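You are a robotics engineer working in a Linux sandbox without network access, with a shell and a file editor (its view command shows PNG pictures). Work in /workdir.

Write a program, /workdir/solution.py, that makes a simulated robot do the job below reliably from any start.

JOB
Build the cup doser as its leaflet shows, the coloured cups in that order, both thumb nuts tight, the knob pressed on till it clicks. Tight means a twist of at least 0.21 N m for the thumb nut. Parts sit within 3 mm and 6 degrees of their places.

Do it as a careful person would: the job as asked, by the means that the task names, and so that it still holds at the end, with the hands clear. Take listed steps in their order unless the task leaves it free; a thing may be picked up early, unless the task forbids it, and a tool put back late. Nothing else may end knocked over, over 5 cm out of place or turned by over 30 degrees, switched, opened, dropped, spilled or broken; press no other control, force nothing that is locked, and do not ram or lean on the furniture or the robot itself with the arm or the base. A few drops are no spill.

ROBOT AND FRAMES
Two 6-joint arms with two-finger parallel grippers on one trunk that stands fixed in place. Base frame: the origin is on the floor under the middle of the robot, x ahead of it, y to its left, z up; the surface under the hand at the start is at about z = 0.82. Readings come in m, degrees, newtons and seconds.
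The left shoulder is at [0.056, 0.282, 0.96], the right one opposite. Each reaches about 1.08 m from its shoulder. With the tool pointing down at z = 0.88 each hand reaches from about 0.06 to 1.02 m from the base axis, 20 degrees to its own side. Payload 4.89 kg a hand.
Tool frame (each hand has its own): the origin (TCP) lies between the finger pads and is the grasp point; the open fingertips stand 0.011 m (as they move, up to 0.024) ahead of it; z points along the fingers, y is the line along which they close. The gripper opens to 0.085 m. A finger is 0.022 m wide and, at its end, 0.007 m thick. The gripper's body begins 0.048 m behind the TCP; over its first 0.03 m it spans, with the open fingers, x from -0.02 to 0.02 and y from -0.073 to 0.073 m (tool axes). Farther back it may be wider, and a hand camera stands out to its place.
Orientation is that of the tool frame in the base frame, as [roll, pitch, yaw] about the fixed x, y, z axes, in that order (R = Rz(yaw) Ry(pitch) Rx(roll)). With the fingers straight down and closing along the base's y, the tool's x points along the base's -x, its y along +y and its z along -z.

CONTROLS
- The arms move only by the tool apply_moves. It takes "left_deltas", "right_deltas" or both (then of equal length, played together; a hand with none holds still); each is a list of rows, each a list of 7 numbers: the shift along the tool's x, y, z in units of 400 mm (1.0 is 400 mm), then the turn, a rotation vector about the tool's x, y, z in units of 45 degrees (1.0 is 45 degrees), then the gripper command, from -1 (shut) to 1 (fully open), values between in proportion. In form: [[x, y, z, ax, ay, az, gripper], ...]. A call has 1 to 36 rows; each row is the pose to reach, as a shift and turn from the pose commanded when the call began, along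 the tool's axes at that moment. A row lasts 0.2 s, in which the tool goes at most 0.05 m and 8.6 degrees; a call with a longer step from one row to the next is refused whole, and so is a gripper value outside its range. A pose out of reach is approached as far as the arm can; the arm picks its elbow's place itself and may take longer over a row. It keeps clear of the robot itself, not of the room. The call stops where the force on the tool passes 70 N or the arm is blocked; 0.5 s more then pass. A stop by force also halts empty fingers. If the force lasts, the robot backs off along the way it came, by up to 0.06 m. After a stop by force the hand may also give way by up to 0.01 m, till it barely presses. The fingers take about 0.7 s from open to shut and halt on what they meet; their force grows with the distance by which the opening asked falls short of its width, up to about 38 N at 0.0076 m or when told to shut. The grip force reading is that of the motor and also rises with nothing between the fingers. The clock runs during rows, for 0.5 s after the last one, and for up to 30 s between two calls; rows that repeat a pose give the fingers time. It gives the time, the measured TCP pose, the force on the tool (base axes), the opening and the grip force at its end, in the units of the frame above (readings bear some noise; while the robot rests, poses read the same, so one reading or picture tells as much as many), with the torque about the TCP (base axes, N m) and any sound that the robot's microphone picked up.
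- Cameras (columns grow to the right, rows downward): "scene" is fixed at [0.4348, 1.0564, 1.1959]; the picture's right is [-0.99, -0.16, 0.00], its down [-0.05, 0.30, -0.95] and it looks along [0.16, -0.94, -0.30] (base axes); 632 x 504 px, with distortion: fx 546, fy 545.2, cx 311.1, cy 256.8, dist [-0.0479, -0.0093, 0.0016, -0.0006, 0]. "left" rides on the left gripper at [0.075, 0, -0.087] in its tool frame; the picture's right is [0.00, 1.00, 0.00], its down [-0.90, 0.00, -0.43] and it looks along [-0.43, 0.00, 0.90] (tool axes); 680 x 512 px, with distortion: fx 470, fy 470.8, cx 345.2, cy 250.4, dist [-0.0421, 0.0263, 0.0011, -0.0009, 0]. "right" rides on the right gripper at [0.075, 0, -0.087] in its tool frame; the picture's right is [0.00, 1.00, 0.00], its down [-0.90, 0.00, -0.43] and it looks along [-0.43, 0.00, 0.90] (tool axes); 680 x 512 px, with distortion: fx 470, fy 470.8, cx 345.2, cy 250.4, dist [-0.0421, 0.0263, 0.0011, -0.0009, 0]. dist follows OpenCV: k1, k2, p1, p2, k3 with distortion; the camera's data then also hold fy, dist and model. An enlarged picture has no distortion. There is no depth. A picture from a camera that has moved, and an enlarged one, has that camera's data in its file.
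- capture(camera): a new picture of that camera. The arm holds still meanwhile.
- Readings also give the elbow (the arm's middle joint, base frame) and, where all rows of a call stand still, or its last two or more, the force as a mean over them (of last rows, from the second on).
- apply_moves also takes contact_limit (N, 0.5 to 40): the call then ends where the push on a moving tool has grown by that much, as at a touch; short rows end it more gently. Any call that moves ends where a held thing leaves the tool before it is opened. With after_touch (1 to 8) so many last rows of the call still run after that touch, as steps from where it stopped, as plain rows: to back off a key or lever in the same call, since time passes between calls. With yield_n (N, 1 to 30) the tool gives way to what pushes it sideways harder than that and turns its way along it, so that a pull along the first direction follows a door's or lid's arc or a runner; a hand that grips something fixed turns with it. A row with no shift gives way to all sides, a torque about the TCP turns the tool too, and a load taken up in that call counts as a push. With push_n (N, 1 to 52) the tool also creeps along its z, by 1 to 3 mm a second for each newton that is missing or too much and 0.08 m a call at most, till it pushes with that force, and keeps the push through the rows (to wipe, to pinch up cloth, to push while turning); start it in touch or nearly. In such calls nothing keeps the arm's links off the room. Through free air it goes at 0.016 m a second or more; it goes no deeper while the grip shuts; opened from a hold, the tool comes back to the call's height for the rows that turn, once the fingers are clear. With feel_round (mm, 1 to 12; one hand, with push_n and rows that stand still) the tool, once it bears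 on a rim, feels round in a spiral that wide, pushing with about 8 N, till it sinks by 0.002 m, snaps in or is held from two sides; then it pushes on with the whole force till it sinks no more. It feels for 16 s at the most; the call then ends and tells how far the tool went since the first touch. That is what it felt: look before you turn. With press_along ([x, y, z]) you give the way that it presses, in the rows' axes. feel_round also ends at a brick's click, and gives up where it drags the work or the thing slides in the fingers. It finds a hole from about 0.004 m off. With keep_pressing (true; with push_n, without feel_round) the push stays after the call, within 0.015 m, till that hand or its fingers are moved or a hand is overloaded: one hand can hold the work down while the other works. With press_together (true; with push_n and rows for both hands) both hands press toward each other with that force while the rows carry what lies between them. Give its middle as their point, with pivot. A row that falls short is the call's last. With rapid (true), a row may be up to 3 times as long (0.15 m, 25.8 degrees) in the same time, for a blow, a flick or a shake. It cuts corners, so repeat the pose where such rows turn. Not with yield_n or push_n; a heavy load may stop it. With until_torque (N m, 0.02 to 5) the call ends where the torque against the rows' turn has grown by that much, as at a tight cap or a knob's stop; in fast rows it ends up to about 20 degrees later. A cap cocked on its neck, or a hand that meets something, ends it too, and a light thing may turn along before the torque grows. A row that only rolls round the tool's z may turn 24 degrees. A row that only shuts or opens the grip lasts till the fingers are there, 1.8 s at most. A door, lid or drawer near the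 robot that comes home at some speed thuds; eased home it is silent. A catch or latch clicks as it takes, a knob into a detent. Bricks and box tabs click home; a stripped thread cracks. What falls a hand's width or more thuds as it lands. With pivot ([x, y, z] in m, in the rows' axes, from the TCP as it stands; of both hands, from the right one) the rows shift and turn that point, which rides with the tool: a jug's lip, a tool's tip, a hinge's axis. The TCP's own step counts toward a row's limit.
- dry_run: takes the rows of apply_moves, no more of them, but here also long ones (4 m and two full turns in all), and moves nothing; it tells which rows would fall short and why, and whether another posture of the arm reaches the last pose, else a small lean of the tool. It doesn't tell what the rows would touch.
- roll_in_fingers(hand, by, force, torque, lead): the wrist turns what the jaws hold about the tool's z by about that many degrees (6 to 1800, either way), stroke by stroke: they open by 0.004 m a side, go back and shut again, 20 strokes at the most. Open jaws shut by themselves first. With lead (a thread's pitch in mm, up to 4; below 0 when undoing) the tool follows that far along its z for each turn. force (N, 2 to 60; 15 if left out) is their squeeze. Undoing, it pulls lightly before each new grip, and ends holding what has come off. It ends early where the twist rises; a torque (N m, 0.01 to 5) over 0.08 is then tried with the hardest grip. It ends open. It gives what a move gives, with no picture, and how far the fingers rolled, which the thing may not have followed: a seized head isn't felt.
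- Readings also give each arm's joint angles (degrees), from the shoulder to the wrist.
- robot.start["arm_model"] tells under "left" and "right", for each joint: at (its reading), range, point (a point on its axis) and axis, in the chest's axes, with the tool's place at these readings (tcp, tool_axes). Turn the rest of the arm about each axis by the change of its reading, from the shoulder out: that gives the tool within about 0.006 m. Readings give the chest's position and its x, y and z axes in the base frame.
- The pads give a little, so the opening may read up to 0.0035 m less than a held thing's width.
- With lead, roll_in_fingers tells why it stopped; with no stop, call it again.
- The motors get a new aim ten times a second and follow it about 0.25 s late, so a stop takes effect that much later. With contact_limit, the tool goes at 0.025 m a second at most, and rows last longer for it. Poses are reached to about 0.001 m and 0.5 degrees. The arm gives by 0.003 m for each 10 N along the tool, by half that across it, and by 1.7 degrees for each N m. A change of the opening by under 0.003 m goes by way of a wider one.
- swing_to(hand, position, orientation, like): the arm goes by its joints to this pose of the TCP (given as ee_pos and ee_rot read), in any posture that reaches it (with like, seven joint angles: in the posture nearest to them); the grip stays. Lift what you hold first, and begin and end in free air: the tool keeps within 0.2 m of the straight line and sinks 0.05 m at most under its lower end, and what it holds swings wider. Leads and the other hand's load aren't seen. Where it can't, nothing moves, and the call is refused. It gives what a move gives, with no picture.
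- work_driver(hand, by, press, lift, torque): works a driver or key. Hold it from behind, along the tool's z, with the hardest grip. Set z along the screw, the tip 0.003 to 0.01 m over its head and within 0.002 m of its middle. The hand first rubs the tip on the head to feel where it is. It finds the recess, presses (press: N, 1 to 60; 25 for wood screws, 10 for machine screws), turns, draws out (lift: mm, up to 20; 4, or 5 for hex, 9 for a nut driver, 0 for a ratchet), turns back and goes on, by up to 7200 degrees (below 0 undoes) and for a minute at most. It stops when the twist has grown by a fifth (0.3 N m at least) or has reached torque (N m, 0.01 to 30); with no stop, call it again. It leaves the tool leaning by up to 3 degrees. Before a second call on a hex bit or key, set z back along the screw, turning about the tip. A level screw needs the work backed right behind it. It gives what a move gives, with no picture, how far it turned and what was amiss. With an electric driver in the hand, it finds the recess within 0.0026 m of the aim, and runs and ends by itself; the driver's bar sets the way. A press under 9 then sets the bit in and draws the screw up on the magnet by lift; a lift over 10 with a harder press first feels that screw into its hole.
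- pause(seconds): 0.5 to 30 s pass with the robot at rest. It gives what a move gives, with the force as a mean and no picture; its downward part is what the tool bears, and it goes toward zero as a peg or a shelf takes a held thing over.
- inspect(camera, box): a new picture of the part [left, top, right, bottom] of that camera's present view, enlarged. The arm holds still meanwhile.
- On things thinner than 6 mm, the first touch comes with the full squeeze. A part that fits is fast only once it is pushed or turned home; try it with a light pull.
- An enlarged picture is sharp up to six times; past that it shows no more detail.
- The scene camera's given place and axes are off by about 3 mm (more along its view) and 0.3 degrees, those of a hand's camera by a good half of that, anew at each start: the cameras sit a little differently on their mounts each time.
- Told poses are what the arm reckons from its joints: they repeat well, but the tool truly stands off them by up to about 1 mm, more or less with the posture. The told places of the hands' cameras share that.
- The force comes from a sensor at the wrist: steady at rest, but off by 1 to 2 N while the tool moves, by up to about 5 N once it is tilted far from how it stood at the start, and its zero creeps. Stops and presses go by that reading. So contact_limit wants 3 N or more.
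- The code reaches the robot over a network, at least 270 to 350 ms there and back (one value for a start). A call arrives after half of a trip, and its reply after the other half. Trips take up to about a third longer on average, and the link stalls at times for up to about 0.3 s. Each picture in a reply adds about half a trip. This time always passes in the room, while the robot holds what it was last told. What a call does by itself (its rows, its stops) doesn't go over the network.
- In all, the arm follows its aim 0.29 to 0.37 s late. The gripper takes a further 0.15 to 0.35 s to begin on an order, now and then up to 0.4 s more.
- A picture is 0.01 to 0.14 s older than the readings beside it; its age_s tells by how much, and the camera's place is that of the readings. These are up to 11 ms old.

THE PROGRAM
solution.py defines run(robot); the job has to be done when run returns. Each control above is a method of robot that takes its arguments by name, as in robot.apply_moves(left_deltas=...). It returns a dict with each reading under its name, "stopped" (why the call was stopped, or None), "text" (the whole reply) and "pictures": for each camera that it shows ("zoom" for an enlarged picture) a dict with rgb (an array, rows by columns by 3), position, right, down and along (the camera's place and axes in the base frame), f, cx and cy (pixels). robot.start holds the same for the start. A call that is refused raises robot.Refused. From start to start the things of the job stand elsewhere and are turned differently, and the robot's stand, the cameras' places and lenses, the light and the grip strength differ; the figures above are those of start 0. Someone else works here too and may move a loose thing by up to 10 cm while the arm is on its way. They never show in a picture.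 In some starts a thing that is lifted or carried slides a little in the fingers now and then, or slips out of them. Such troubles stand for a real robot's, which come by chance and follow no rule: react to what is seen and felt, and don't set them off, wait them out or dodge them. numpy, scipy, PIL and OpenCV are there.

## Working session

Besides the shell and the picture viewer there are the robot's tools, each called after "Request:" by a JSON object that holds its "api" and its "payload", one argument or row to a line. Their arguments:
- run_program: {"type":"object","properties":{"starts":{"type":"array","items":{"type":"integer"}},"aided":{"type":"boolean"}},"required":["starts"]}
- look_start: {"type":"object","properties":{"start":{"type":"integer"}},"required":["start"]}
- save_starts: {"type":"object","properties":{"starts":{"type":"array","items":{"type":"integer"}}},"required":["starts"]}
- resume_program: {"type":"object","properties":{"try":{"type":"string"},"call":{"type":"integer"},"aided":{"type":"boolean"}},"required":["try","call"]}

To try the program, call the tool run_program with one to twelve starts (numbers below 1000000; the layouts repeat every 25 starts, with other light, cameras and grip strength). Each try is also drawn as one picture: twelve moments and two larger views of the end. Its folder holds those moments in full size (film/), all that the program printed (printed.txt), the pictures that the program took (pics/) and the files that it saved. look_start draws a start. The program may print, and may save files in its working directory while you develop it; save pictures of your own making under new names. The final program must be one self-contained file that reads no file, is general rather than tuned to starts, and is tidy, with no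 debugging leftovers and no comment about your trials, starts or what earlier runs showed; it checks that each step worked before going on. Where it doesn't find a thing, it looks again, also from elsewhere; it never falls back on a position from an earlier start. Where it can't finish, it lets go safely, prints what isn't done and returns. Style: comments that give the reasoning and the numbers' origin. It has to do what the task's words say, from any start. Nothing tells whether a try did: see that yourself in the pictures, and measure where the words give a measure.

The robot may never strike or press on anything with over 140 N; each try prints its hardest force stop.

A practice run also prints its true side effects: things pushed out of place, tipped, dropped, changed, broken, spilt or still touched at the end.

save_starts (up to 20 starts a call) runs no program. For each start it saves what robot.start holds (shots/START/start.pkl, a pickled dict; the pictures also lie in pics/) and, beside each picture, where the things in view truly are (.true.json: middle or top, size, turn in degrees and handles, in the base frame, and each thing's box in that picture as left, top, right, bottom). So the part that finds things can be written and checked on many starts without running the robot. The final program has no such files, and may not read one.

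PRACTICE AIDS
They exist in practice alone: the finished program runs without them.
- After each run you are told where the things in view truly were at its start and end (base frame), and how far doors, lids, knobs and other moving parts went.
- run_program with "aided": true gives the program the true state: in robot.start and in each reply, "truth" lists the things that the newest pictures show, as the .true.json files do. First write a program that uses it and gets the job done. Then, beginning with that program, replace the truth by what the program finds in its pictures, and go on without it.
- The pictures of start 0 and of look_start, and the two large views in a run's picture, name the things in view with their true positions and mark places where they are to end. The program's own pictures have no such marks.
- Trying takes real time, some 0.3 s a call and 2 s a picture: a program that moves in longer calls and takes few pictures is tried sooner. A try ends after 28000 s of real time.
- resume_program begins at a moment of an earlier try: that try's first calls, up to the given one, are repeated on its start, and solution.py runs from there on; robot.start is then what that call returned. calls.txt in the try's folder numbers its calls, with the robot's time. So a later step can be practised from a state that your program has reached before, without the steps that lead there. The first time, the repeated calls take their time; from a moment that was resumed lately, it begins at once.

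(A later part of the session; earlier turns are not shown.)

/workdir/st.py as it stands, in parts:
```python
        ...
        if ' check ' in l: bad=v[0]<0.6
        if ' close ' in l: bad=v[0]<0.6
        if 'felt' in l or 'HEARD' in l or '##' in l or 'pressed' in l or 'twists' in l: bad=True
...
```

```bash
cd /workdir && cat src/g_plan.py
```

```text
# ---------------------------------------------------------------- planning

PAD_HALF, PAD_LENGTH = 11 * MM, 35 * MM
PITCHES = (-36, 72)  # beyond these the camera or the wrist meets the bench
LEAST_ROOM = 1.6 * MM  # what the pictures and the arm may be off by together
RELEASE = 8 * MM  # by how much the fingers open to let go


class Hold:
    """One way to hold a part: the tool's pose in the part's axes, and the width between the pads."""

    def __init__(self, tool, width, tilt, cost):
        self.tool, self.width, self.tilt, self.cost = tool, width, tilt, cost


@functools.lru_cache(None)
def holds(kind):
    """All good ways to hold a part, but for turns about its axis. Tilt is the tool's angle to that axis."""
    if kind is BRIDGE:  # across its middle
        width = np.ptp(kind.blocks[0][0])
        return [Hold(pose(UP * (fingertip(width) - depth), tool_axes(90)), width, 0, -100 * depth)
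                for depth in (4 * MM, -2.5 * MM)]
    side = kind.turned[0][1]
    heights = np.arange(0.25 * MM, kind.height, 0.5 * MM)
    radii = np.interp(heights, side[:, 1], side[:, 0])
    found = []
    for tilt, z, depth in itertools.product(
            range(-180, 180, 10), np.arange(kind.height - 3 * MM, 2 * MM, -2.5 * MM), (3 * MM, 5 * MM, 8 * MM)):
        axes = tool_axes(0, tilt)
        along, across = (heights - z) * axes[2, 2] - depth, (heights - z) * axes[2, 0]
        between = (along < 0) & (along > -PAD_LENGTH) & (np.abs(across) < PAD_HALF)
        width = 2 * radii[between].max()
        touched = heights[between & (2 * radii > width - 0.3 * MM)]
        if width > 0.06 or np.ptp(touched) < 6 * MM or (depth != 5 * MM and abs(axes[2, 2]) > 0.8):
            continue
        tool = pose(z * UP - (fingertip(width) - depth) * axes[:, 2], axes)
        # Nothing but the pads may touch the part.
        fingers = kind.distance(carry(tool, finger_points(width + 6 * MM))).min()
        hand = (kind.distance(carry(tool, HAND_BALLS[:, :3])) - HAND_BALLS[:, 3]).min()
        if min(fingers, hand) > 2.4 * MM:
            # A long line of touch keeps the part from swivelling; near the pad's end it may slip out.
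            shallow = np.interp(-along[np.isin(heights, touched)].min(), [3 * MM, 7 * MM, 14 * MM], [2, 0.5, 0])
            found.append(Hold(tool, width, tilt, np.interp(np.ptp(touched), [6 * MM, 16 * MM], [1, 0]) + shallow))
    return found


def spins(kind):
    return np.array([pose(axes=turn('z', angle)) for angle in range(0, 360, 180 if kind is BRIDGE else 10)])


def awkwardness(arm, poses):
    """A cost for each tool pose; infinite where it is out of reach or leans too far."""
    yaw, pitch, roll = tool_angles(poses)
    cost = np.abs(yaw) / 300 + np.abs(pitch) / 80 + np.abs(roll) / 25
    allowed = (pitch > PITCHES[0]) & (pitch < PITCHES[1]) & (np.abs(roll) < 26) & (np.abs(yaw) < 172)
    return np.where(allowed & arm.links(poses)[0], cost, np.inf)


def way_in(poses):
    """For tool poses, the steepest way along which the open fingers slide past a part."""
    closing = poses[..., :3, 1]
    return unit(UP - closing * closing[..., 2:])


def tightness(bench, arm, part, poses, width, opening):
    """A cost for each tool pose by the room there and on the way down to it; infinite if there is too little."""
    room = np.full(len(poses), FAR)
    for rise in (0, 0.012, 0.026, 0.05):
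        left = room > LEAST_ROOM
        stations = poses[left].copy()
        stations[:, :3, 3] += rise * way_in(stations)
        # The hand and the arm are less well known than the fingers, so they need more room.
        least = np.minimum(room[left], bench.arm_room(arm, stations, part) - 3 * MM)
        for gap in (opening, width)[:1 if rise else 2]:
            fits = least > LEAST_ROOM
            least[fits] = np.minimum(least[fits], bench.finger_room(stations[fits], gap, part))
        room[left] = least
    return np.interp(room, [LEAST_ROOM, 4 * MM, 8 * MM, 20 * MM], [2.5, 0.9, 0.25, 0], np.inf)


def best_pose(bench, arm, part, poses, costs, width, play):
    """Of many tool poses the cheapest that has room, as cost, index and opening."""
    costs, best = costs + awkwardness(arm, poses), (np.inf, None, None)
    order = np.argsort(costs)
    for start in range(0, len(order), 72):
        batch = order[start:start + 72]
        batch = batch[costs[batch] < best[0]]
        for extra, penalty in play:
            batch = batch[costs[batch] + penalty < best[0]]
            if len(batch):
                opening = min(width + extra, OPEN)
                total = costs[batch] + penalty + tightness(bench, arm, part, poses[batch], width, opening)
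                best = min(best, (total.min(), batch[total.argmin()], opening), key=lambda item: item[0])
    return best


class Plan:
    """Which arm takes a part how, and the part's and the tool's poses where it is to go."""

    def __init__(self, cost, arm, hold, opening, start, take, put):
        self.cost, self.arm, self.hold, self.opening = cost, arm, hold, opening
        self.start, self.take = start, take  # the start may have a two-ended part the other way up
        self.goal, self.put = put @ inverse(take) @ start, put


def plan_carry(bench, arms, part, goals, tilts=(-180, 180)):
    """The best plan to bring a part to one of some (cost, pose) goals, or None. Arms come with costs too."""
    kind, best = part.shape, None
    ends = [part.T]
    if kind.two_ended:
        ends.append(part.T @ pose(kind.height * UP, turn('x', 180)))
    goal_costs, goal_poses = (np.array(column) for column in zip(*goals))
    turns = np.array([pose(axes=turn('z', angle)) for angle in range(0, 360, kind.period or 10)])
    options = []
    for (arm_cost, arm), T, hold in itertools.product(arms, ends, holds(kind)):
        if tilts[0] <= hold.tilt <= tilts[1]:
            # Turn a leaning part's holds so that one of them closes level.
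            level = pose(axes=turn('z', np.degrees(np.arctan2(T[2, 1], T[2, 0])))) if not kind.period else np.eye(4)
            grips = level @ spins(kind) @ hold.tool
            least = awkwardness(arm, T @ grips).min()
            if least < np.inf:
                puts = (goal_poses[:, None] @ turns @ hold.tool).reshape(-1, 4, 4)
                least += 0 if kind.period else (awkwardness(arm, puts) + np.repeat(goal_costs, len(turns))).min()
            shunned = sum(failed is arm and abs(tilt - hold.tilt) < 15 for failed, tilt in part.failures)
            options.append((arm_cost + hold.cost + abs(hold.tilt) / 100 + 0.7 * shunned, least, arm, T, hold, grips))
    for cost, least, arm, T, hold, grips in sorted(options, key=lambda option: option[0] + option[1]):
        if not cost + least < (best.cost - 0.3 if best else np.inf):
            break
        # The turn in the hand matters only for a part that is not round.
        for group in (grips[:, None] if kind.period else [grips]):
            take_cost, index, opening = best_pose(
                bench, arm, part, T @ group, 0, hold.width, ((18 * MM, 0), (11 * MM, 0.5), (7 * MM, 1.5)))
            if cost + take_cost >= (best.cost if best else np.inf):
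                continue
            puts = (goal_poses[:, None] @ turns @ (group[index] if kind.period else hold.tool)).reshape(-1, 4, 4)
            swing = np.abs(wrapped(np.degrees(np.arctan2(puts[:, 1, 1], puts[:, 0, 1])
                                              - np.arctan2(*(T @ group[index])[1::-1, 1])))) / 600
            put_cost, chosen, _ = best_pose(
                bench, arm, part, puts, np.repeat(goal_costs, len(turns)) + swing, hold.width, ((RELEASE, 0),))
            if cost + take_cost + put_cost < (best.cost if best else np.inf):
                best = Plan(cost + take_cost + put_cost, arm, hold, opening, T, T @ group[index], puts[chosen])
    return best


def free_spots(bench, part, towards, shunned=None):
    """Level places with room for a part and the fingers, as (cost, point on the ground)."""
    spots = np.array([bench.at(x, side * y) for x in range(-30, 131, 16) for y in range(170, 480, 16)
                      for side in (-1, 1)])
    heights = bench.height(spots[:, None] + ring(part.shape.size + 12 * MM, 12), part)
    spots[:, 2] = heights.max(axis=1)
    level = (np.ptp(heights, axis=1) == 0) & (spots[:, 2] < bench.at(0, 0, BOARD_Z + 1)[2])
    room = bench.room(spots + 8 * MM * UP, part, part.shape.size, ground=False)
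    costs = np.where(level & (room > 12 * MM), 40 * (FAR - room), np.inf)
    costs += 4 * np.linalg.norm(spots - towards, axis=1) + 3 * np.abs(spots[:, 0] - bench.at(20, 0)[0])
    if shunned is not None:
        costs[np.linalg.norm(spots - shunned, axis=1) < 0.15] = np.inf
    found = []
    while len(found) < 5 and np.isfinite(costs.min()):
        found.append((costs.min(), spots[costs.argmin()]))
        costs[np.linalg.norm(spots - found[-1][1], axis=1) < 0.06] = np.inf
    return found


def resting_on(kind, spot, axes):
    """The pose of a part, so turned, whose middle is over a spot and which touches the ground there."""
    return pose(spot - axes @ kind.middle - ((kind.hull - kind.middle) @ axes.T)[:, 2].min() * UP, axes)


def plan_regrasp(bench, arms, part, towards, shunned=None):
    """A plan to set a part down better: upright if that can be done, else lying so that it can be stood up."""
    kind, spots = part.shape, free_spots(bench, part, towards, shunned)
    if not spots:
        return None
    plan = plan_carry(bench, arms, part, [(cost, resting_on(kind, spot, np.eye(3))) for cost, spot in spots])
    if plan or kind.period:
        return plan
    # To stand it up, the hand leans to the part's upper end; there is most room towards the robot.
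    return plan_carry(bench, arms, part, [
        (cost + abs(yaw - 180) / 90, resting_on(kind, spot, turn('z', yaw) @ turn('y', kind.lying)))
        for cost, spot in spots for yaw in range(90, 271, 30)])


def plan_put(bench, arm, goals):
    """Of some (cost, pose) goals for the held part, the best one that has room as it is held. Or None."""
    if not goals:
        return None
    kind = arm.load.shape
    turns = [pose(axes=turn('z', angle)) for angle in range(0, 360, kind.period or 10)]
    costs, poses = (np.array(column) for column in zip(*[(cost, T @ spin) for cost, T in goals for spin in turns]))
    index = best_pose(bench, arm, arm.load, poses @ inverse(arm.grasp), costs, arm.gap, ((RELEASE, 0),))[1]
    return None if index is None else poses[index]


def plan_set_aside(bench, arm):
    """The pose in which to set the held part down: upright if that can be done. Or None."""
    kind = arm.load.shape
    return plan_put(bench, arm, [
        (cost + (angle > 0) * 5, resting_on(kind, spot, turn('z', yaw) @ turn('y', angle)))
        for cost, spot in free_spots(bench, arm.load, arm.load.middle)
        for angle in ([0] if kind.period else [0, kind.lying]) for yaw in range(0, 360, 30 if angle else 360)])


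def plan_route(bench, arm, goal):
    """Poses for the tool to go through to a goal, or None."""
    start, load = arm.T, arm.load
    points = np.vstack([finger_points(arm.gap), finger_points(max(arm.gap, arm.opening))])
    if load:
        points = np.vstack([points, carry(arm.grasp, load.shape.skin)])

    def room(stations):
        path = np.array([start] + way_through([start, *stations], 0.015))
        rooms = np.minimum(bench.arm_room(arm, path, load), bench.room(placed(path, points), load).min(axis=1))
        # Near its ends a way cannot have more room than they have.
        for end in (0, -1):
            away = np.linalg.norm(path[:, :3, 3] - path[end, :3, 3], axis=1)
            rooms[(away < 0.03) & (rooms > max(rooms[end] - MM, 0))] = FAR
        return rooms.min()

    def over(T, height, pull, share):
        yaw, pitch, roll = tool_angles(T)
        inward = unit((arm.shoulder - T[:3, 3]) * [1, 1, 0])
        return pose(T[:3, 3] + pull * inward + max(height - T[2, 3], 0) * UP, tool_axes(yaw, share * pitch, share * roll))

    routes = [[goal]]
    for share, pull, height in itertools.product((1, 0), (0, 0.06, 0.14), (0.09, 0.12, 0.16, 0.21, 0.28)):
        height += bench.base.T[2, 3]
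        routes.append([over(start, min(height, start[2, 3] + 0.03), 0, 1), over(start, height, pull, share),
                       over(goal, height, pull, share), over(goal, min(height, goal[2, 3] + 0.03), 0, 1), goal])
    rated = []
    for route in routes:
        rated.append((room(route), route))
        if rated[-1][0] > 0.02:
            break
    least, route = max(rated, key=lambda item: item[0])
    return route if least > LEAST_ROOM else None
```

```bash
cd /workdir && sed -n 1,320p src/h_job.py
```

```text
# ---------------------------------------------------------------- the job

class Step:
    """A part's place in the doser (mm, in the base's axes) and how it gets there.

    entry: the height at which it meets its pin or hole
    proud: how far above its place it comes to rest before it is screwed or pressed home
    tilts: the angles that the hand may have to its axis
    """

    def __init__(self, kind, x, y, z, entry=POST_TOP, proud=0, tilts=(-30, 20)):
        self.kind, self.place, self.tilts = kind, np.array([x, y, z]) * MM, tilts
        self.rise, self.proud = (entry - z) * MM, proud * MM


# The leaflet's panels in their order. The heights add up from the parts: collar 18, spacer 51, bridge 8.
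PANELS = [
    [Step(COLLAR, 0, 0, 0)],
    [Step(WHEEL, 0, 0, 18)],
    [Step(CUP[colour], x, y, 0, entry=26) for colour, (x, y) in zip(('red', 'green', 'yellow') * 2, CUP_HOLES)],
    [Step(SPACER, 0, y, 0) for y in (POST_Y, -POST_Y)],
    [Step(BRIDGE, 0, 0, 51)],
    [Step(NUT, 0, y, 59, proud=7.4) for y in (POST_Y, -POST_Y)],
    [Step(KNOB, 0, 0, 60, proud=1.5, tilts=(-20, 10))],
    # Unless the hand leans, the throat's bowl hides its spigot from the camera.
    [Step(THROAT, 0, -CUP_CIRCLE, 43, entry=59, tilts=(-30, -20))]]

TOUCH = 8  # N; well over the 2 N that the sensor is off by on the move
TIGHT = 0.21  # N m, as the job asks
LEAD = 1.25  # mm a turn, of the posts' M8 thread
SURE = {'metal': 0.3, 'black': 0.4}  # how well a part must match to be believed; coloured ones need 0.45


def believed(kind, score):
    return score > SURE.get(kind.colour, 0.45)


def squared(T, goal, period=0):
    """The goal pose of a part, turned about its axis (by whole periods, if any) to be nearest to T."""
    relative = goal[:3, :3].T @ T[:3, :3]
    spin = np.degrees(np.arctan2(relative[1, 0] - relative[0, 1], relative[0, 0] + relative[1, 1]))
    return goal @ pose(axes=turn('z', period * round(spin / period) if period else spin))


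def close_to(T, goal, distance, degrees):
    miss = inverse(goal) @ T
    return (np.linalg.norm(miss[:3, 3]) < distance
            and Rotation.from_matrix(miss[:3, :3]).magnitude() < np.radians(degrees))


class Job:
    def __init__(self, robot):
        self.arms = [Arm(robot, 'left'), Arm(robot, 'right')]
        self.bench = None
        self.todo = [step for panel in PANELS for step in panel]

    # ------------------------------------------------------------ moving about

    @staticmethod
    def parking(arm):
        return pose([0.38, arm.side * 0.5, 1.18], tool_axes(0))

    def parked(self, arm):
        return apart(arm.T[:3, 3], self.parking(arm)[:3, 3]) < 0.02

    def travel(self, arm, goal):
        """Take one hand to a pose by a free way, with the other hand out of the way."""
        for other in self.arms:
            if other is not arm and not self.parked(other):
                self.drive(other, self.parking(other))
        self.drive(arm, goal)

    def drive(self, arm, goal):
        route = plan_route(self.bench, arm, goal)
        if route is None:
            raise Mishap('no free way for the %s hand' % arm.name)
        if not arm.move(*route, pace=0.03 if arm.load else 0.045):
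            raise Mishap('the %s hand was stopped: %s' % (arm.name, arm.reply['stopped']))

    @staticmethod
    def settle(arm, goal):
        """Go to a pose nearby. The arm lands up to 1 mm off, but its readings tell by how much."""
        for _ in range(3):
            if not arm.move(goal, pace=0.01):
                raise Mishap('the %s hand was stopped: %s' % (arm.name, arm.reply['stopped']))
            if close_to(arm.T, goal, 0.25 * MM, 0.17):
                break

    @staticmethod
    def feel_to(arm, goal):
        """Go slowly to a pose where the fingers have little room."""
        if not arm.move(goal, pace=0.005, contact_limit=TOUCH) and not close_to(arm.T, goal, 2 * MM, 2):
            raise Mishap('the fingers met something')

    def arms_for(self, point):
        """The arms with a cost each for working at a point, the best first."""
        return sorted([(3 * apart(arm.shoulder, point) + 0.4 * self.parked(arm), arm) for arm in self.arms],
                      key=lambda item: item[0])

    def view(self, arm, target, distances, yaws, pitches, radius=None):
        """A list of one picture of a target, from the first of the given viewpoints that has room; or of none."""
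        poses = np.array([viewpoint(target, distance, yaw, pitch)
                          for distance in distances for yaw in yaws for pitch in pitches])
        free = (self.bench.arm_room(arm, poses) > 0.015) & (self.bench.finger_room(poses, OPEN) > 0.015)
        if not free.any():
            return []
        arm.opening = OPEN
        self.travel(arm, poses[free.argmax()])
        return [arm.look(target, radius) if radius else arm.look()]

    def two_views(self, target, distances, radius=None):
        """Pictures of a target from two sides, at about a right angle."""
        arm = self.arms_for(target)[0][1]
        first = 1 if tool_angles(arm.T)[0] > 0 else -1
        return [picture for side in (first, -first) for picture in self.view(
            arm, target, distances, side * np.array([50, 35, 65, 20, 85, 5]), (-10, -18, 0, -28), radius)]

    # ------------------------------------------------------------ looking

    def find_base(self):
        left, right = self.arms
        right.move(self.parking(right))
        level = pose([0.6, 0.1, 0.82 - BENCH_Z * MM])  # the bench is at about 0.82
        for x, y in ((0.5, 0.12), (0.6, 0.12), (0.5, 0.3), (0.5, -0.1), (0.4, 0.12)):
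            left.move(pose([x, y, 1.2], tool_axes(0)))
            pictures = [left.look()]
            base = Thing(BASE, spot(pictures, Picture.tone, level, base_look, range(-12, 13, 4)))
            fit(base, pictures, (10, 10, 3, 0.05, 0.05, 5), reach=6 * MM)
            if edge_share(base, pictures)[0] > 0.4:
                self.bench = Bench(base)
                return
        raise Trouble('the base is not to be seen')

    def tune(self, arm):
        """Calibrate an arm's camera on the base. The first arm tells where the base is; the second follows it."""
        target, pictures = self.bench.at(0, 0, 20), []
        for yaw, pitch, distance in ((0, 10, 0.3), (-80, 0, 0.27), (0, -15, 0.25), (80, 0, 0.27)):
            pictures += self.view(arm, target, [distance], [yaw * arm.side, yaw * arm.side / 2], [pitch])
        base = Thing(BASE, self.bench.base.T)
        calibrate(arm, base, pictures)
        log('tuned', '%.2f' % edge_share(base, pictures)[0], base.T[:3, 3].round(4))
        if edge_share(base, pictures)[0] < 0.4:
            raise Trouble('the %s camera does not bear out the base' % arm.name)
        arm.white = white_of(base, pictures)
        if arm is self.arms[0]:
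            self.bench = Bench(base)
        else:
            arm.bias = self.bench.base.T[:3, 3] - base.T[:3, 3]
            arm.note(arm.reply)

    def sweep(self, arm, shift=0):
        """Overlapping pictures of one arm's half of the bench."""
        return [picture for k, y in enumerate(range(100, 600, 95)) for picture in self.view(
            arm, self.bench.at((85, 55)[k % 2], arm.side * (y + shift), -20), (0.33, 0.37),
            (90 * arm.side, 60 * arm.side), (14, 0))]

    def take_stock(self, pictures, shunned=()):
        """Forget the loose parts that the pictures do not bear out, and find what they show of the lost ones."""
        bench = self.bench
        for part in bench.loose():
            if part.T is not None:
                others = bench.things(part)
                thing = fit(Thing(part.shape, part.T), pictures, (2, 2, 1, 2, 2, 2), others=others)
                share, count = edge_share(thing, pictures, others)
                if count > 30 and share < 0.3:
                    part.lose()
        # Plain colours first: what is known is left out of the search for the rest.
        for kind in (WHEEL, BRIDGE, *CUP.values(), KNOB, COLLAR, SPACER, THROAT, NUT):
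            wanted = [part for part in bench.parts if part.shape is kind and part.T is None]
            if not wanted:
                continue
            if kind.period:
                found = [find_flat(bench, kind, pictures)]
            else:
                places = suspects(bench, kind, pictures, len(wanted) + (6 if kind.colour == 'metal' else 3))
                found = [recognise(bench, kind, place, pictures, 0.75 * kind.size + 4 * MM) for place in places]
            for thing, score in sorted(found, key=lambda item: -item[1]):
                log('stock', kind.name, '%.2f' % score, thing and thing.middle.round(3), thing and '%.0f' % lean(thing.T))
                if wanted and believed(kind, score + 0.08):  # a close look will judge more strictly
                    taken = [other.middle for other in bench.things() if other.shape.size < 0.06]
                    if kind.period or all(np.linalg.norm(thing.middle - p) > 18 * MM for p in [*taken, *shunned]):
                        part = min(wanted, key=lambda p: 1 if p.last_seen is None else apart(p.last_seen, thing.middle))
                        part.T = thing.T
                        wanted.remove(part)

    def close_look(self, part):
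        """Measure a part from two sides. Tells whether it is there."""
        kind, others = part.shape, self.bench.things(part)
        if kind.period:
            pictures = self.two_views(part.middle, (0.3, 0.34))
            thing = fit(Thing(kind, part.T), pictures, (6, 6, 3, 3, 3, 4), others=others, reach=5 * MM)
            score = edge_share(thing, pictures, others)[0]
        else:
            pictures = self.two_views(part.middle, (0.24, 0.29), 0.06)
            thing, score = recognise(self.bench, kind, part.middle, pictures, 12 * MM, part)
        log('close', kind.name, 'score %.2f' % score, thing and 'lean %.0f' % lean(thing.T), thing and thing.middle.round(4))
        show(pictures, [thing], others)
        if believed(kind, score):
            part.T = thing.T
        return believed(kind, score)

    def locate(self, part):
        """Measure a part closely; if it is not where it was, look round there, then everywhere."""
        shunned = []
        for attempt in range(6):
            if part.T is not None:
                if self.close_look(part):
                    return
                part.lose()
                shunned += [part.last_seen] * (attempt > 0)
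            if attempt < 2 and part.last_seen is not None:
                arm = self.arms_for(part.last_seen)[0][1]
                target = np.array([*part.last_seen[:2], self.bench.at(0, 0)[2]])
                self.take_stock([picture for yaw in (70, 0, -70) for picture in self.view(
                    arm, target, (0.36, 0.32), (yaw, 0.6 * yaw), (10, 0, -12))], shunned)
            if part.T is None:
                self.take_stock([picture for arm in self.arms for picture in self.sweep(arm, -30 * (attempt % 3))],
                                shunned)
        raise Trouble('the %s is not to be found' % part.shape.name)

    # ------------------------------------------------------------ handling

    def grasp(self, part, plan):
        arm, others = plan.arm, self.bench.things(part)
        arm.opening, part.T = plan.opening, plan.start
        self.travel(arm, shifted(plan.take, 0.05 * way_in(plan.take)))
        # Someone may have moved it meanwhile.
        pictures = [arm.look()]
        seen = fit(Thing(part.shape, part.T), pictures, (2, 2, 0.3, 0.5, 0.5, 0.5), others=others)
        share, shift = edge_share(seen, pictures, others)[0], seen.middle - part.middle
        log('hover', 'share %.2f' % share, (shift / MM).round(1))
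        show(pictures, [seen], others)
        if share < 0.3 or np.linalg.norm(shift) > 3 * MM:
            raise Mishap('the %s has moved' % part.shape.name)
        goal = shifted(plan.take, shift * [1, 1, 0])
        arm.move(shifted(goal, 0.03 * way_in(goal)), pace=0.015)
        self.feel_to(arm, goal)
        arm.grip(0)
        log('grip', 'gap %.1f of %.1f' % (arm.gap / MM, plan.hold.width / MM), 'miss', ((arm.T[:3, 3] - goal[:3, 3]) / MM).round(1), arm.force.round(1), arm.reply[arm.name + '_grasp_force'])
        # The pads give, so the opening reads up to 3.5 mm less than the width.
        if not -4.5 * MM < arm.gap - plan.hold.width < 2 * MM:
            raise Mishap('the fingers did not close on the %s as they should' % part.shape.name)
        # The pads centre the part, but do not make up for where the hand landed along them.
        arm.load, arm.grasp = part, shifted(inverse(plan.take) @ part.T, (inverse(arm.T) @ goal)[:3, 3] * [1, 0, 1])

    def lift(self, arm):
        """Raise the held part straight up, off any pin and out of any hole."""
        part, rises = arm.load, np.arange(0.025, 0.11, 0.01)
        skin = carry(part.T, part.shape.skin)
        clear = self.bench.room(skin + rises[:, None, None] * UP, part).min(axis=1) > 6 * MM
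        if not arm.move(shifted(arm.T, rises[clear.argmax()] * UP), pace=0.01):
            raise Mishap('the %s did not come up' % part.shape.name)

    def measure_load(self, arm):
        """Measure how the part sits in the fingers, for it may have slid. Gives the picture, if that shows it."""
        part, picture = arm.load, arm.look()
        others, axes = self.bench.things(part), arm.T[:3, :3]
        pads = carry(arm.T, [0, 0, fingertip(arm.gap) - 8 * MM])

        def tried(x, z, swivel):
            start = nudged(part.T, np.concatenate([axes @ [x, 0, z] * MM, np.radians(swivel) * axes[:, 1]]), pads)
            # The pads hold it centred and square; it can only slide and swivel between them.
            spin = 0.3 if part.shape is BRIDGE else 3
            # One view cannot tell nearer from larger, so the grip, not the apparent size, has to give the distance.
            thing = fit(Thing(part.shape, start), [picture], (0.6, 1, 1.2, 0.4, 2, spin), axes, others, swell=0.04)
            return edge_share(thing, [picture], others)[0], thing

        share, thing = tried(0, 0, 0)
        if share < 0.6:
            found = [tried(x, z, swivel) for x in (-5, 0, 5) for z in (-4, 0, 4, 8) for swivel in (-14, 0, 14)]
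            share, thing = max([(share + 0.05, thing), *found], key=lambda item: item[0])
        log('in hand', 'share %.2f' % share, (axes.T @ (thing.middle - part.middle) / MM).round(1), (axes.T @ Rotation.from_matrix(thing.T[:3, :3] @ part.T[:3, :3].T).as_rotvec(degrees=True)).round(1))
        show([picture], [thing], others)
        if share < 0.3:
            return None
        arm.grasp, part.T = inverse(arm.T) @ thing.T, thing.T
        return picture

    @staticmethod
    def let_go(arm):
        """Open the fingers a little and draw them straight off the part."""
        arm.load = None
        arm.grip(arm.gap + 2 * MM + RELEASE)
        arm.move(shifted(arm.T, 0.045 * way_in(arm.T)), pace=0.015)

    def set_down(self, arm, goal):
        part = arm.load
        self.travel(arm, shifted(goal @ inverse(arm.grasp), 0.03 * UP))
        if self.measure_load(arm):
            goal = squared(part.T, goal)
            arm.move(shifted(goal @ inverse(arm.grasp), 8 * MM * UP), pace=0.01)
        arm.move(shifted(arm.T, (goal[2, 3] - part.T[2, 3] - 5 * MM) * UP), pace=0.003, contact_limit=4)
        log('down', arm.reply['stopped'] and 'touch', ((part.T[:3, 3] - goal[:3, 3]) / MM).round(1), arm.force.round(1))
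        self.let_go(arm)

    def recover(self):
        """After a mishap: get the hands free and clear."""
        for arm in self.arms:
            if arm.load:
                self.lift(arm)
                goal = plan_set_aside(self.bench, arm)
                if goal is None:
                    raise Trouble('there is no room to set the %s down' % arm.load.shape.name)
                self.set_down(arm, goal)
            elif arm.T[2, 3] < self.bench.at(0, 0, 130)[2]:
                if arm.opening == 0 and arm.gap > 4 * MM:
                    arm.grip(arm.gap + 2 * MM + RELEASE)
                arm.move(shifted(arm.T, 0.05 * way_in(arm.T)), pace=0.015)

    # ------------------------------------------------------------ building

    def built(self, *kinds):
        return [part for part in self.bench.built if part.shape in kinds]

    def askew(self, kind):
        """By how much the wheel or the bridge is turned from its place."""
        return wrapped(heading(self.built(kind)[0].T) - heading(self.bench.base.T), kind.period)

    def about_spindle(self, degrees):
        return self.bench.base.T @ pose(axes=turn('z', degrees)) @ inverse(self.bench.base.T)
```

```bash
cd /workdir && sed -n 320,600p src/h_job.py
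```

```text
        return self.bench.base.T @ pose(axes=turn('z', degrees)) @ inverse(self.bench.base.T)

    def read_wheel(self, pictures):
        """Measure how the wheel stands with its cups; it turns freely."""
        turning = self.built(WHEEL, *CUP.values())
        rest = [thing for thing in self.bench.things() if thing not in turning]

        def tried(angle):
            things = [Thing(part.shape, self.about_spindle(angle) @ part.T) for part in turning]
            fit(things[0], pictures, (0.7, 0.7, 0.5, 0.2, 0.2, 3), others=rest + things, reach=2.5 * MM,
                riders=things[1:])
            shares, counts = zip(*(edge_share(thing, pictures, rest + things) for thing in things))
            return np.dot(shares, counts) / max(sum(counts), 1), things

        share, things = tried(0)
        if share < 0.5:
            share, things = max([(share + 0.1, things), *map(tried, range(-28, 29, 4))], key=lambda item: item[0])
        for part, thing in zip(turning, things):
            part.T = thing.T
        log('wheel', ((things[0].T[:3, 3] - self.bench.base.T[:3, 3]) / MM).round(2), 'askew %.2f' % self.askew(WHEEL), 'share %.2f' % share)

    def seat(self, step, picture=None):
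        """Where a step's part is to end. A picture taken close by tells it better than the memory."""
        base, others = Thing(BASE, self.bench.base.T), self.bench.things()[1:]
        carrier = WHEEL if step.kind in CUP.values() else BRIDGE if step.kind is THROAT else None
        if not carrier:
            if picture:
                fit(base, [picture], (0.6, 0.6, 0.5, 0.02, 0.02, 0.05), others=others, reach=1.5 * MM)
                log('base', ((base.T[:3, 3] - self.bench.base.T[:3, 3]) / MM).round(2), '%.2f %d' % edge_share(base, [picture], others))
            return base.T @ pose(step.place)
        thing = self.built(carrier)[0]
        if picture and carrier is WHEEL:
            self.read_wheel([picture])
        elif picture:
            fit(thing, [picture], (0.7, 0.7, 0.5, 0.2, 0.2, 0.3), others=others, reach=2 * MM)
        frame = pose([*thing.T[:2, 3], base.T[2, 3]], turn('z', heading(base.T) + self.askew(carrier)))
        return frame @ pose(step.place)

    def on_seat(self, part, step, proud):
        """Is a part, as last measured, in its place or at most so proud of it? The job allows 3 mm and 6 degrees."""
        kind, seat = part.shape, self.seat(step)
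        off = part.middle - carry(seat, kind.middle)
        upright = lean(part.T) < 5 or (kind.two_ended and lean(part.T) > 175)
        square = kind is not BRIDGE or abs(wrapped(heading(part.T) - heading(seat))) < 5
        return upright and square and np.hypot(*off[:2]) < 2.5 * MM and -2.5 * MM < off[2] < proud + 2.5 * MM

    def seen_on_seat(self, arm, part, step, proud):
        """Does a picture from where the hand is show a part in its place, or so proud of it?"""
        pictures, others = [arm.look()], self.bench.things(part)
        thing = Thing(part.shape, shifted(squared(part.T, self.seat(step), part.shape.period), proud * UP))
        fit(thing, pictures, (0.7, 0.7, 2, 1, 1, 2), others=others)
        share = edge_share(thing, pictures, others)[0]
        log('check', part.shape.name, 'share %.2f' % share, ((thing.middle - carry(self.seat(step), part.shape.middle)) / MM).round(1), 'lean %.1f' % lean(thing.T))
        show(pictures, [thing], others)
        return share > 0.35 and self.on_seat(thing, step, proud)

    def put_in(self, arm, put, step):
        """Lower the held part onto its pin or into its hole, till it is felt and seen to rest there."""
        part = arm.load
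        for _ in range(4):
            self.travel(arm, shifted(put, (step.rise + 0.022) * UP))
            picture = self.measure_load(arm)
            if not picture:
                raise Mishap('the %s is not seen in the fingers' % part.shape.name)
            goal = squared(part.T, self.seat(step, picture), part.shape.period)
            if not close_to(goal @ inverse(arm.grasp), put, 5 * MM, 6):  # it has slid, so the hand needs other room
                goal = plan_put(self.bench, arm, [(0, goal)])
                if goal is None:
                    break
                put = goal @ inverse(arm.grasp)
                continue

            def lowered():
                # The arm gives 3 mm for 10 N, so aiming 2 mm too deep presses only lightly.
                arm.move(shifted(arm.T, (goal[2, 3] - part.T[2, 3] - 2 * MM) * UP), pace=0.005, contact_limit=TOUCH)
                log('lowered', arm.reply['stopped'] and 'touch', ((part.T[:3, 3] - goal[:3, 3]) / MM).round(1), arm.force.round(1), arm.heard)
                return part.T[2, 3] - goal[2, 3] < step.proud + 2.5 * MM

            self.settle(arm, shifted(goal @ inverse(arm.grasp), (step.rise + 4 * MM) * UP))
            down = lowered()
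            if not down:
                arm.play([arm.row(arm.T, arm.T)] * 3, push_n=TOUCH, feel_round=3,
                         press_along=(arm.T[:3, :3].T @ -UP).tolist())
                log('felt', tail(arm.reply), ((part.T[:3, 3] - goal[:3, 3]) / MM).round(1), arm.force.round(1))
                down = lowered()
            if down and self.seen_on_seat(arm, part, step, step.proud):
                return
            arm.move(shifted(arm.T, (goal[2, 3] + step.rise + 0.022 - part.T[2, 3]) * UP), pace=0.01)
        raise Mishap('the %s does not go in' % part.shape.name)

    def come_over(self, tool, opening):
        """Bring the hand that reaches it best to 20 mm above a tool pose."""
        arm = next((arm for _, arm in self.arms_for(tool[:3, 3]) if arm.reaches(tool)), None)
        if arm is None:
            raise Trouble('the doser is out of reach')
        arm.opening = opening
        self.travel(arm, shifted(tool, 0.02 * UP))
        return arm

    def tighten(self, nut, step):
        """Run a nut down its thread with a light grip, then twist it tight with the hardest."""
        width = np.ptp(NUT.hull[:, 0])
        # Each spell of three turns takes the fingertips from 7 mm to 3 mm above the bridge.
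        tool = pose(self.seat(step)[:3, 3] + (7 * MM + fingertip(width)) * UP, tool_axes(0))
        arm = self.come_over(tool, width + 14 * MM)
        self.feel_to(arm, tool)
        for _ in range(6):
            self.settle(arm, tool)
            if not arm.screw(1080, LEAD) or not self.seen_on_seat(arm, nut, step, 0):
                continue
            self.settle(arm, shifted(tool, -3 * MM * UP))
            zero, twists = arm.twist, [0, 0]
            arm.grip(0)
            # The twist grows by about 0.01 N m a degree till the pads ride over a corner. It is read
            # at rest, but wavers, so it counts only as far as two readings bear it out.
            while len(twists) < 21 and sorted(twists)[-2] < 1.25 * TIGHT:
                arm.move(arm.T @ pose(axes=turn('z', 4 if twists[-1] < 1.25 * TIGHT else 1.5)))
                twists.append(arm.twist - zero)
            log('twists', np.round(twists, 2), arm.reply[arm.name + '_grasp_force'], arm.heard)
            arm.grip(width + 14 * MM)
            if sorted(twists)[-2] > 1.1 * TIGHT:
                arm.move(shifted(arm.T, 0.04 * UP), pace=0.015)
                return
        raise Mishap('the thumb nut does not get tight')

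    def press(self, knob, step):
        """Press the knob home with the shut fingertips, unless it has clicked already."""
        if any('snap' in arm.heard or 'click' in arm.heard for arm in self.arms):
            return
        tool = pose(self.seat(step)[:3, 3] + (KNOB.height + fingertip(0)) * UP, tool_axes(0))
        arm = self.come_over(tool, 0)
        arm.move(shifted(tool, -0.01 * UP), pace=0.003, contact_limit=25)  # its catch takes at about 5 N
        log('pressed', arm.reply['stopped'] and 'touch', ((arm.T[:3, 3] - tool[:3, 3]) / MM).round(1), arm.force.round(1), arm.heard)
        arm.move(shifted(tool, 0.03 * UP), pace=0.01)
        arm.grip(OPEN)
        if not self.seen_on_seat(arm, knob, step, 0):
            raise Mishap('the knob is not home')

    def make_room(self, part):
        """Move a loose neighbour away from a part that cannot be gripped."""
        neighbours = [other for other in self.bench.loose()
                      if other is not part and other.T is not None and not other.shape.period]
        for other in sorted(neighbours, key=lambda other: apart(other.middle, part.middle)):
            if apart(other.middle, part.middle) < 0.13:
                self.locate(other)
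                plan = plan_regrasp(self.bench, self.arms_for(other.middle), other, other.middle, part.middle)
                if plan:
                    return self.shift(other, plan)
        raise Trouble('there is no room to grip the %s' % part.shape.name)

    def shift(self, part, plan):
        log('shift', part.shape.name, plan.arm.name, 'tilt', plan.hold.tilt, 'cost %.1f' % plan.cost, tool_angles(plan.take).round(), tool_angles(plan.put).round(), 'to', plan.goal[:3, 3].round(3), 'lean %.0f' % lean(plan.goal))
        self.grasp(part, plan)
        self.lift(plan.arm)
        self.set_down(plan.arm, plan.goal)

    def bring(self, part, step):
        """Bring a part to its seat, or else set it down better. Tells whether it is on its seat."""
        arms, seat = self.arms_for(part.middle), self.seat(step)
        plan = plan_carry(self.bench, arms, part, [(0, seat)], step.tilts)
        if not plan:
            plan = plan_regrasp(self.bench, arms, part, seat[:3, 3])
            if plan:
                part.failures.append((plan.arm, plan.hold.tilt))
                self.shift(part, plan)
            else:
                self.make_room(part)
            return False
        arm = plan.arm
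        log('plan', arm.name, 'tilt', plan.hold.tilt, 'cost %.1f' % plan.cost, tool_angles(plan.take).round(), tool_angles(plan.put).round())
        part.failures.append((arm, plan.hold.tilt))  # should another attempt be needed, it is to differ
        for hand in self.arms:
            hand.heard = ''
        self.grasp(part, plan)
        self.lift(arm)
        self.put_in(arm, plan.put, step)
        self.let_go(arm)
        return self.seen_on_seat(arm, part, step, step.proud)

    def install(self, step, panel):
        kind, seat = step.kind, self.seat(step)
        part = min((part for part in self.bench.loose() if part.shape is kind),
                   key=lambda part: np.inf if part.T is None else apart(part.middle, seat[:3, 3]))
        self.bench.perches = [(kind, shifted(self.seat(other), share * other.proud * UP))
                              for other in panel if other in self.todo for share in ((0, 0.5, 1) if kind is NUT else [0])]
        upset = False
        for _ in range(12):
            try:
                if upset:
                    self.recover()
                    upset = False
                if part.T is None and part.last_seen is not None and apart(part.last_seen, seat[:3, 3]) < 0.02:
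                    part.T = seat  # it may have fallen into place
                self.locate(part)
                if self.on_seat(part, step, step.proud) or self.bring(part, step):
                    if kind is NUT:
                        self.tighten(part, step)
                    if kind is KNOB:
                        self.press(part, step)
                    part.T = squared(part.T, self.seat(step), kind.period) if kind is not WHEEL else part.T
                    self.bench.built.append(part)
                    self.todo.remove(step)
                    return
            except Mishap as mishap:
                print('Trying again:', mishap)
                upset = True
        raise Trouble('the %s could not be put in' % kind.name)

    def true_wheel(self):
        """Turn the wheel back by one of its cups if it has moved. Gives pictures of the doser."""
        for allowed in (1, 1.5, 2, 2.5):  # degrees; each moves a cup by 0.84 mm
            pictures = self.two_views(self.bench.at(0, 0, 40), (0.27, 0.32))
            self.read_wheel(pictures)
            askew = self.askew(WHEEL)
            if abs(askew) < allowed:
                return pictures
            plans = [(plan_carry(self.bench, self.arms_for(cup.middle), cup, [(0, cup.T)], (-30, 20)), cup)
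                     for cup in self.built(*CUP.values())]
            plan, cup = min(plans, key=lambda item: item[0].cost if item[0] else np.inf)
            if not plan:
                continue
            try:
                self.grasp(cup, plan)
                plan.arm.load = None
                plan.arm.move(*(self.about_spindle(-share * askew) @ plan.arm.T for share in (0.25, 0.5, 0.75, 1)),
                              pace=0.003, contact_limit=TOUCH)
                self.let_go(plan.arm)
            except Mishap as mishap:
                print('Trying again:', mishap)
                self.recover()
            for part in self.built(WHEEL, *CUP.values()):
                part.T = self.about_spindle(-askew) @ part.T
        raise Trouble('the wheel stands askew')

    def review(self, pictures):
        """The built parts that the pictures show not to be in their places."""
        amiss = []
        for part in self.bench.built:
            others = self.bench.things(part)
            thing = fit(Thing(part.shape, part.T), pictures, (1, 1, 1, 1, 1, 1), others=others, reach=2 * MM)
            share, count = edge_share(thing, pictures, others)
            log('review', part.shape.name, '%.2f %d' % (share, count), ((thing.middle - part.middle) / MM).round(1))
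            if count > 30 and (share < 0.25 or not close_to(thing.T, part.T, 3 * MM, 6)):
                amiss.append(part.shape.name)
        show(pictures, self.bench.built, self.bench.things())
        return amiss

    def prepare(self):
        self.find_base()
        pictures = []
        for arm in self.arms:
            self.tune(arm)
            pictures += self.sweep(arm)
        self.take_stock(pictures)

    def build(self):
        for panel in PANELS:
            for step in panel:
                if step in self.todo:
                    checkpoint(self, step.kind.name)
                    self.install(step, panel)
            if panel[0].kind in CUP.values() and not self.built(SPACER):
                self.true_wheel()
        amiss = self.review(self.true_wheel())
        if amiss:
            raise Trouble('these are no longer seen in their places: ' + ', '.join(amiss))

    def withdraw(self):
        """Set down whatever is held and take the hands clear."""
        self.recover()
        for arm in self.arms:
            arm.opening = OPEN
            if not self.parked(arm):
                self.drive(arm, self.parking(arm))
```

```bash
cd /workdir && cat st.py; sed -i "s/' close '/'] close '/" st.py; python3 st.py 017 | cut -c1-260 | head -120; ls runs | tail -12
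```

```text
import re,sys,glob,numpy as np
for f in sorted(sum([glob.glob('runs/%s*/log.txt'%a) for a in sys.argv[1:]],[])):
    what=''; plan=''; out=[]
    for l in open(f):
        if '=====' in l: what=' '.join(l.split()[2:-2])
        if ' plan ' in l or ' shift ' in l: plan=re.sub(r'\s+',' ',l.strip())[:75]
        v=[float(x) for x in re.findall(r'-?\d+\.\d*',l)]
        bad=False
        if 'in hand' in l: bad=np.abs(v[1:4]).max()>1.5 or np.abs(v[4:7]).max()>2.5 or v[0]<0.6
        if 'hover' in l: bad=v[0]<0.55 or np.abs(v[1:4]).max()>1.6
        if ' check ' in l: bad=v[0]<0.6
        if ' close ' in l: bad=v[0]<0.6
        if 'felt' in l or 'HEARD' in l or '##' in l or 'pressed' in l or 'twists' in l: bad=True
        if ' review ' in l: bad=v[0]<0.4 and int(re.search(r'\d\.\d\d (\d+)',l).group(1))>25
        if bad: out.append('  %s: %s'%(what,re.sub(r'\s+',' ',l.strip())[:130])+(' <'+plan if 'in hand' in l else ''))
    print(f); print('\n'.join(out[:25]))
runs/017_start26/log.txt
  red cup: [151] ## Trying again: the fingers did not close on the red cup as they should
  red cup: [156] close red cup score 0.00 lean 84 [ 0.8667 -0.246 0.8446]
  green cup: [194] in hand share 0.68 [-0.1 0.8 -0.2] [-0.3 2.5 6.8] <[185] plan right tilt -20 cost 8.0 [-91. 61. -0.] [ 19. -20. 0.]
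  thumb nut: [347] twists [0. 0. 0.05 0.11 0.2 0.13 0.33 0.36] 38.3
  thumb nut: [401] twists [ 0. 0. 0.07 0.14 0.14 0.06 0.07 0.03 -0.07 0.15 0.35 0.33] 37.3
  feed throat: [463] ## Done.
runs/017_start28/log.txt
  red cup: [92] hover share 0.02 [-0. 0.4 0. ]
  red cup: [92] ## Trying again: the red cup has moved
  red cup: [97] close red cup score 0.00 lean 82 [ 0.7681 -0.2176 0.8477]
  thumb nut: [334] twists [0. 0. 0.08 0.14 0.2 0.22 0.38 0.34] 25.6
  thumb nut: [340] ## Trying again: no free way for the left hand
  thumb nut: [341] ## Trying again: no free way for the left hand
  thumb nut: [341] ## Trying again: no free way for the left hand
  thumb nut: [341] ## Trying again: no free way for the left hand
  thumb nut: [341] ## Trying again: no free way for the left hand
  thumb nut: [341] ## Trying again: no free way for the left hand
  thumb nut: [341] ## Trying again: no free way for the left hand
  thumb nut: [341] ## Trying again: no free way for the left hand
  thumb nut: [341] ## Trying again: no free way for the left hand
  thumb nut: [341] ## Trying again: no free way for the left hand
  thumb nut: [341] ## Trying again: no free way for the left hand
  thumb nut: [341] ## Trying again: no free way for the left hand
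  thumb nut: [341] ## Stopped: the thumb nut could not be put in ['thumb nut', 'knob', 'feed throat']
  stopped: [341] ## Traceback (most recent call last):
runs/017_start34/log.txt
  thumb nut: [278] in hand share 0.69 [-0.4 -0.2 -0.9] [-0.1 -3. 0.3] <[270] plan left tilt -20 cost 6.7 [ 4. -20. -1.] [ 0. -20. 0.]
  thumb nut: [283] felt the left tool went since the first touch: [0.0012, 0.0001, -0.0002] | stopped in row 3 (left hand): it sank and bears a
  thumb nut: [316] twists [0. 0. 0.12 0.17 0.13 0.23 0.46 0.3 ] 30.7
  thumb nut: [390] twists [0. 0. 0.08 0.07 0.08 0.11 0.14 0.18 0.25 0.35 0.39] 31.4
  feed throat: [440] ## Done.
runs/017_start40/log.txt
  yellow cup: [135] ## Trying again: the fingers did not close on the yellow cup as they should
  yellow cup: [140] close yellow cup score 0.00 lean 82 [ 0.8659 -0.0729 0.834 ]
  thumb nut: [332] in hand share 0.97 [ 0.7 -0.8 2.1] [ 0. 0.6 -0.4] <[324] shift thumb nut left tilt 70 cost 11.9 [ 34. -20. -11.] [40. 70. 0.] 
  thumb nut: [391] twists [ 0. 0. 0.07 0.09 0.17 0.21 0.19 0.16 0.11 0.07 0.02 -0.03 0.16 0.34 0.32] 24.8
  thumb nut: [443] twists [0. 0. 0.13 0.19 0.27 0.28] 25.0
  knob: [459] in hand share 0.82 [-1.1 0.5 -3.1] [-0. -0.1 -0.7] <[450] shift knob left tilt -120 cost 9.7 [113. 60. -1.] [-150. -30. 0.] to 
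  feed throat: [540] ## Done.
runs/017_start43/log.txt
  yellow cup: [148] ## Stopped: there is no room to grip the yellow cup ['yellow cup', 'red cup', 'green cup', 'yellow cup', 'spacer', 'spacer',
runs/017_start48/log.txt
  yellow cup: [154] in hand share 0.87 [ 0.9 -0.8 2.6] [-0. -1.4 0.1] <[145] shift yellow cup left tilt 70 cost 6.6 [-30. -13. 0.] [40. 70. 0.] to
  spacer: [255] HEARD thud
  spacer: [255] ## Trying again: the spacer slipped out of the fingers
  spacer: [259] close spacer score 0.00 lean 3 [0.5819 0.2421 0.8749]
  thumb nut: [343] felt the right tool went since the first touch: [-0.0001, -0.0003, -0.0008] | stopped in row 3 (right hand): it sank and bea
  thumb nut: [377] twists [ 0. 0. -0.04 0.07 0.15 0.22 0.27 0.27] 22.6
  thumb nut: [392] in hand share 0.88 [0. 1. 0.1] [ 0.1 -2.7 0.2] <[384] plan right tilt 0 cost 5.0 [ 71. -14. 5.] [-0. -0. -0.]
  thumb nut: [429] twists [0. 0. 0.07 0.11 0.14 0.19 0.23 0.29 0.28] 23.2
  knob: [438] hover share 0.82 [-0.2 -2.1 -0. ]
  knob: [476] in hand share 0.72 [ 0.8 -0.6 2.2] [-0. 0. 0.] <[468] shift knob left tilt 70 cost 9.9 [ 3. -19. -11.] [40. 70. 0.] to [0.5
  feed throat: [526] ## Done.
runs/017_start54/log.txt
  yellow cup: [219] in hand share 0.71 [-4.9 0.1 4.2] [-0.1 -1.7 1.4] <[209] plan right tilt -20 cost 9.3 [151. 62. -0.] [ -0. -20. 0.]
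  yellow cup: [226] felt the right tool went since the first touch: [-0.002, -0.0004, -0.0243] | stopped in row 3 (right hand): it sank and bear
  yellow cup: [231] check yellow cup share 0.19 [-0.2 0.1 -0.4] lean 0.2
  yellow cup: [235] close yellow cup score 0.35 lean 178 [ 0.7091 -0.0384 0.8951]
  yellow cup: [245] close yellow cup score 0.34 lean 177 [ 0.7093 -0.0386 0.8956]
  yellow cup: [381] ## Stopped: the yellow cup is not to be found ['yellow cup', 'spacer', 'spacer', 'bridge', 'thumb nut', 'thumb nut', 'knob',
runs/017_start58/log.txt
  spacer: [243] in hand share 0.90 [ 0.6 -0.7 1.8] [-0. -0.2 -0.5] <[235] shift spacer left tilt 70 cost 7.1 [ 85. -20. 0.] [60. 70. 0.] to [ 0
  thumb nut: [339] twists [0. 0. 0.1 0.04 0.03 0.02 0.19 0.21 0.31 0.27] 26.6
  thumb nut: [392] twists [0. 0. 0.05 0.09 0.13 0.18 0.13 0.33 0.28] 26.0
  feed throat: [419] close feed throat score 0.03 lean 70 [ 0.6233 -0.1775 0.8523]
  feed throat: [449] ## Done.
014_start10
015_start10
016_start30
016_start35
017_start26
017_start28
017_start34
017_start40
017_start43
017_start48
017_start54
017_start58
```

```bash
cd /workdir && cat t1.py; ls runs/017_start54 | head -80 | tr '\n' ' '; sed -n '/\[20[0-9]\]/,/\[246\]/p' runs/017_start54/log.txt | cut -c1-220; ls runs/017_start54/pics | grep -E '^2[12]' | tr '\n' ' '; cat runs/017_start54/pics/219_right.json
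```

```text
from solution import *
job=restore(None,'runs/017_start28/c341.pkl'); b=job.bench; L=job.arms[0]
print(L.T[:3,3],tool_angles(L.T),L.gap,L.opening,L.load)
print(b.arm_room(L,L.T[None]),b.finger_room(L.T[None],L.gap),L.links(L.T[None])[0])
for p in b.parts: print(p.shape.name,p.middle.round(3),'%.0f'%lean(p.T),p in b.built)
path=np.array(way_through([L.T,shifted(L.T,[0,0,0.1]),job.parking(L)],0.015))
print(b.arm_room(L,path).round(3)); print(b.finger_room(path,L.gap).round(3))
c044.pkl c065.pkl c085.pkl c106.pkl c126.pkl c146.pkl c166.pkl c186.pkl c381.pkl calls.txt film film.png log.txt o049a.jpg o049b.jpg o051.jpg o057.jpg o062.jpg o065.jpg o069a.jpg o069b.jpg o071.jpg o077.jpg o082.jpg o085.jpg o090a.jpg o090b.jpg o092.jpg o098.jpg o103.jpg o106.jpg o110a.jpg o110b.jpg o112.jpg o118.jpg o123.jpg o126.jpg o130a.jpg o130b.jpg o132.jpg o138.jpg o143.jpg o146.jpg o150a.jpg o150b.jpg o152.jpg o158.jpg o163.jpg o166.jpg o170a.jpg o170b.jpg o172.jpg o178.jpg o183.jpg o186.jpg o190a.jpg o190b.jpg o193.jpg o201.jpg o209a.jpg o209b.jpg o212.jpg o219.jpg o221.jpg o228.jpg o231.jpg o235a.jpg o235b.jpg o245a.jpg o245b.jpg pics printed.txt solution.py [201] in hand share 0.79 [-0.1 -0.2 -0.3] [ 0.  -0.1  0.6]
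[203] down touch [ 0.3 -0.   0.6] [0.6 1.4 0.7]
[209] close yellow cup score 0.91 lean 82 [ 0.687  -0.2135  0.8469]
[209] plan right tilt -20 cost 9.3 [151.  62.  -0.] [ -0. -20.   0.]
[212] hover share 0.80 [-1.5  0.6 -0.2]
[215] grip gap 30.8 of 31.0 miss [-0.1  0.1 -0.1] [-0.3 -4.   0.6] 25.6
[219] in hand share 0.71 [-4.9  0.1  4.2] [-0.1 -1.7  1.4]
[219] wheel [ 0.41 -0.16 18.3 ] askew -0.04 share 0.80
[221] in hand share 0.61 [ 0.2 -0.5  0.4] [-0.  -0.   0.8]
[221] wheel [ 0.22 -0.05 18.48] askew -0.16 share 0.78
[225] lowered touch [ 0.9  0.7 22.1] [ 0.4 -0.4  0.4] 
[226] STOP stopped in row 3 (right hand): it sank and bears again, or is held from two sides; the commanded pose is now the measured one
[226] felt the right tool went since the first touch: [-0.002, -0.0004, -0.0243] | stopped in row 3 (right hand): it sank and bears again, or is held from two sides; the commanded pose is now the measured one [-1.7  0.4 
[227] lowered None [-1.7  0.3 -2.6] [-0.4 -0.4 -0.3] 
[228] check yellow cup share 0.80 [-1.1  0.1 -2. ] lean 0.1
[231] check yellow cup share 0.19 [-0.2  0.1 -0.4] lean 0.2
[235] close yellow cup score 0.35 lean 178 [ 0.7091 -0.0384  0.8951]
[241] stock yellow cup 0.42 [ 0.708 -0.039  0.896] 176
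[241] stock yellow cup 0.30 [0.632 0.018 0.897] 178
[245] close yellow cup score 0.34 lean 177 [ 0.7093 -0.0386  0.8956]
[251] stock yellow cup 0.36 [ 0.708 -0.039  0.895] 175
[251] stock yellow cup 0.27 [0.633 0.017 0.895] 166
[277] stock yellow cup 0.40 [ 0.713 -0.036  0.9  ] 161
[277] stock yellow cup 0.31 [0.631 0.018 0.895] 176
[303] stock yellow cup 0.32 [ 0.713 -0.037  0.9  ] 163
[303] stock yellow cup 0.32 [0.634 0.018 0.899] 160
[329] stock yellow cup 0.39 [ 0.712 -0.037  0.899] 164
[329] stock yellow cup 0.31 [0.636 0.017 0.899] 161
[355] stock yellow cup 0.39 [ 0.713 -0.037  0.9  ] 161
[355] stock yellow cup 0.31 [0.631 0.018 0.894] 176
[381] stock yellow cup 0.34 [0.635 0.018 0.899] 159
[381] stock yellow cup 0.30 [ 0.713 -0.037  0.9  ] 163
[381] ## Stopped: the yellow cup is not to be found ['yellow cup', 'spacer', 'spacer', 'bridge', 'thumb nut', 'thumb nut', 'knob', 'feed throat']
[381] ===== stopped t=879 cpu=128
[382] end t=889 cpu=128 rss=404
213_right.json 213_right.png 219_right.json 219_right.png 222_right.json 222_right.png 224_zoom.json 224_zoom.png 226_zoom.json 226_zoom.png {"position": [0.6147, -0.0113, 0.9911], "right": [0.643, 0.7659, 0.0019], "down": [0.6916, -0.5817, 0.4282], "along": [0.3291, -0.274, -0.9037], "f": 470.0, "cx": 345.2, "cy": 250.4, "fy": 470.8, "dist": [-0.0421, 0.0263, 0.0011, -0.0009, 0], "model": "radial", "age_s": 0.038}
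```

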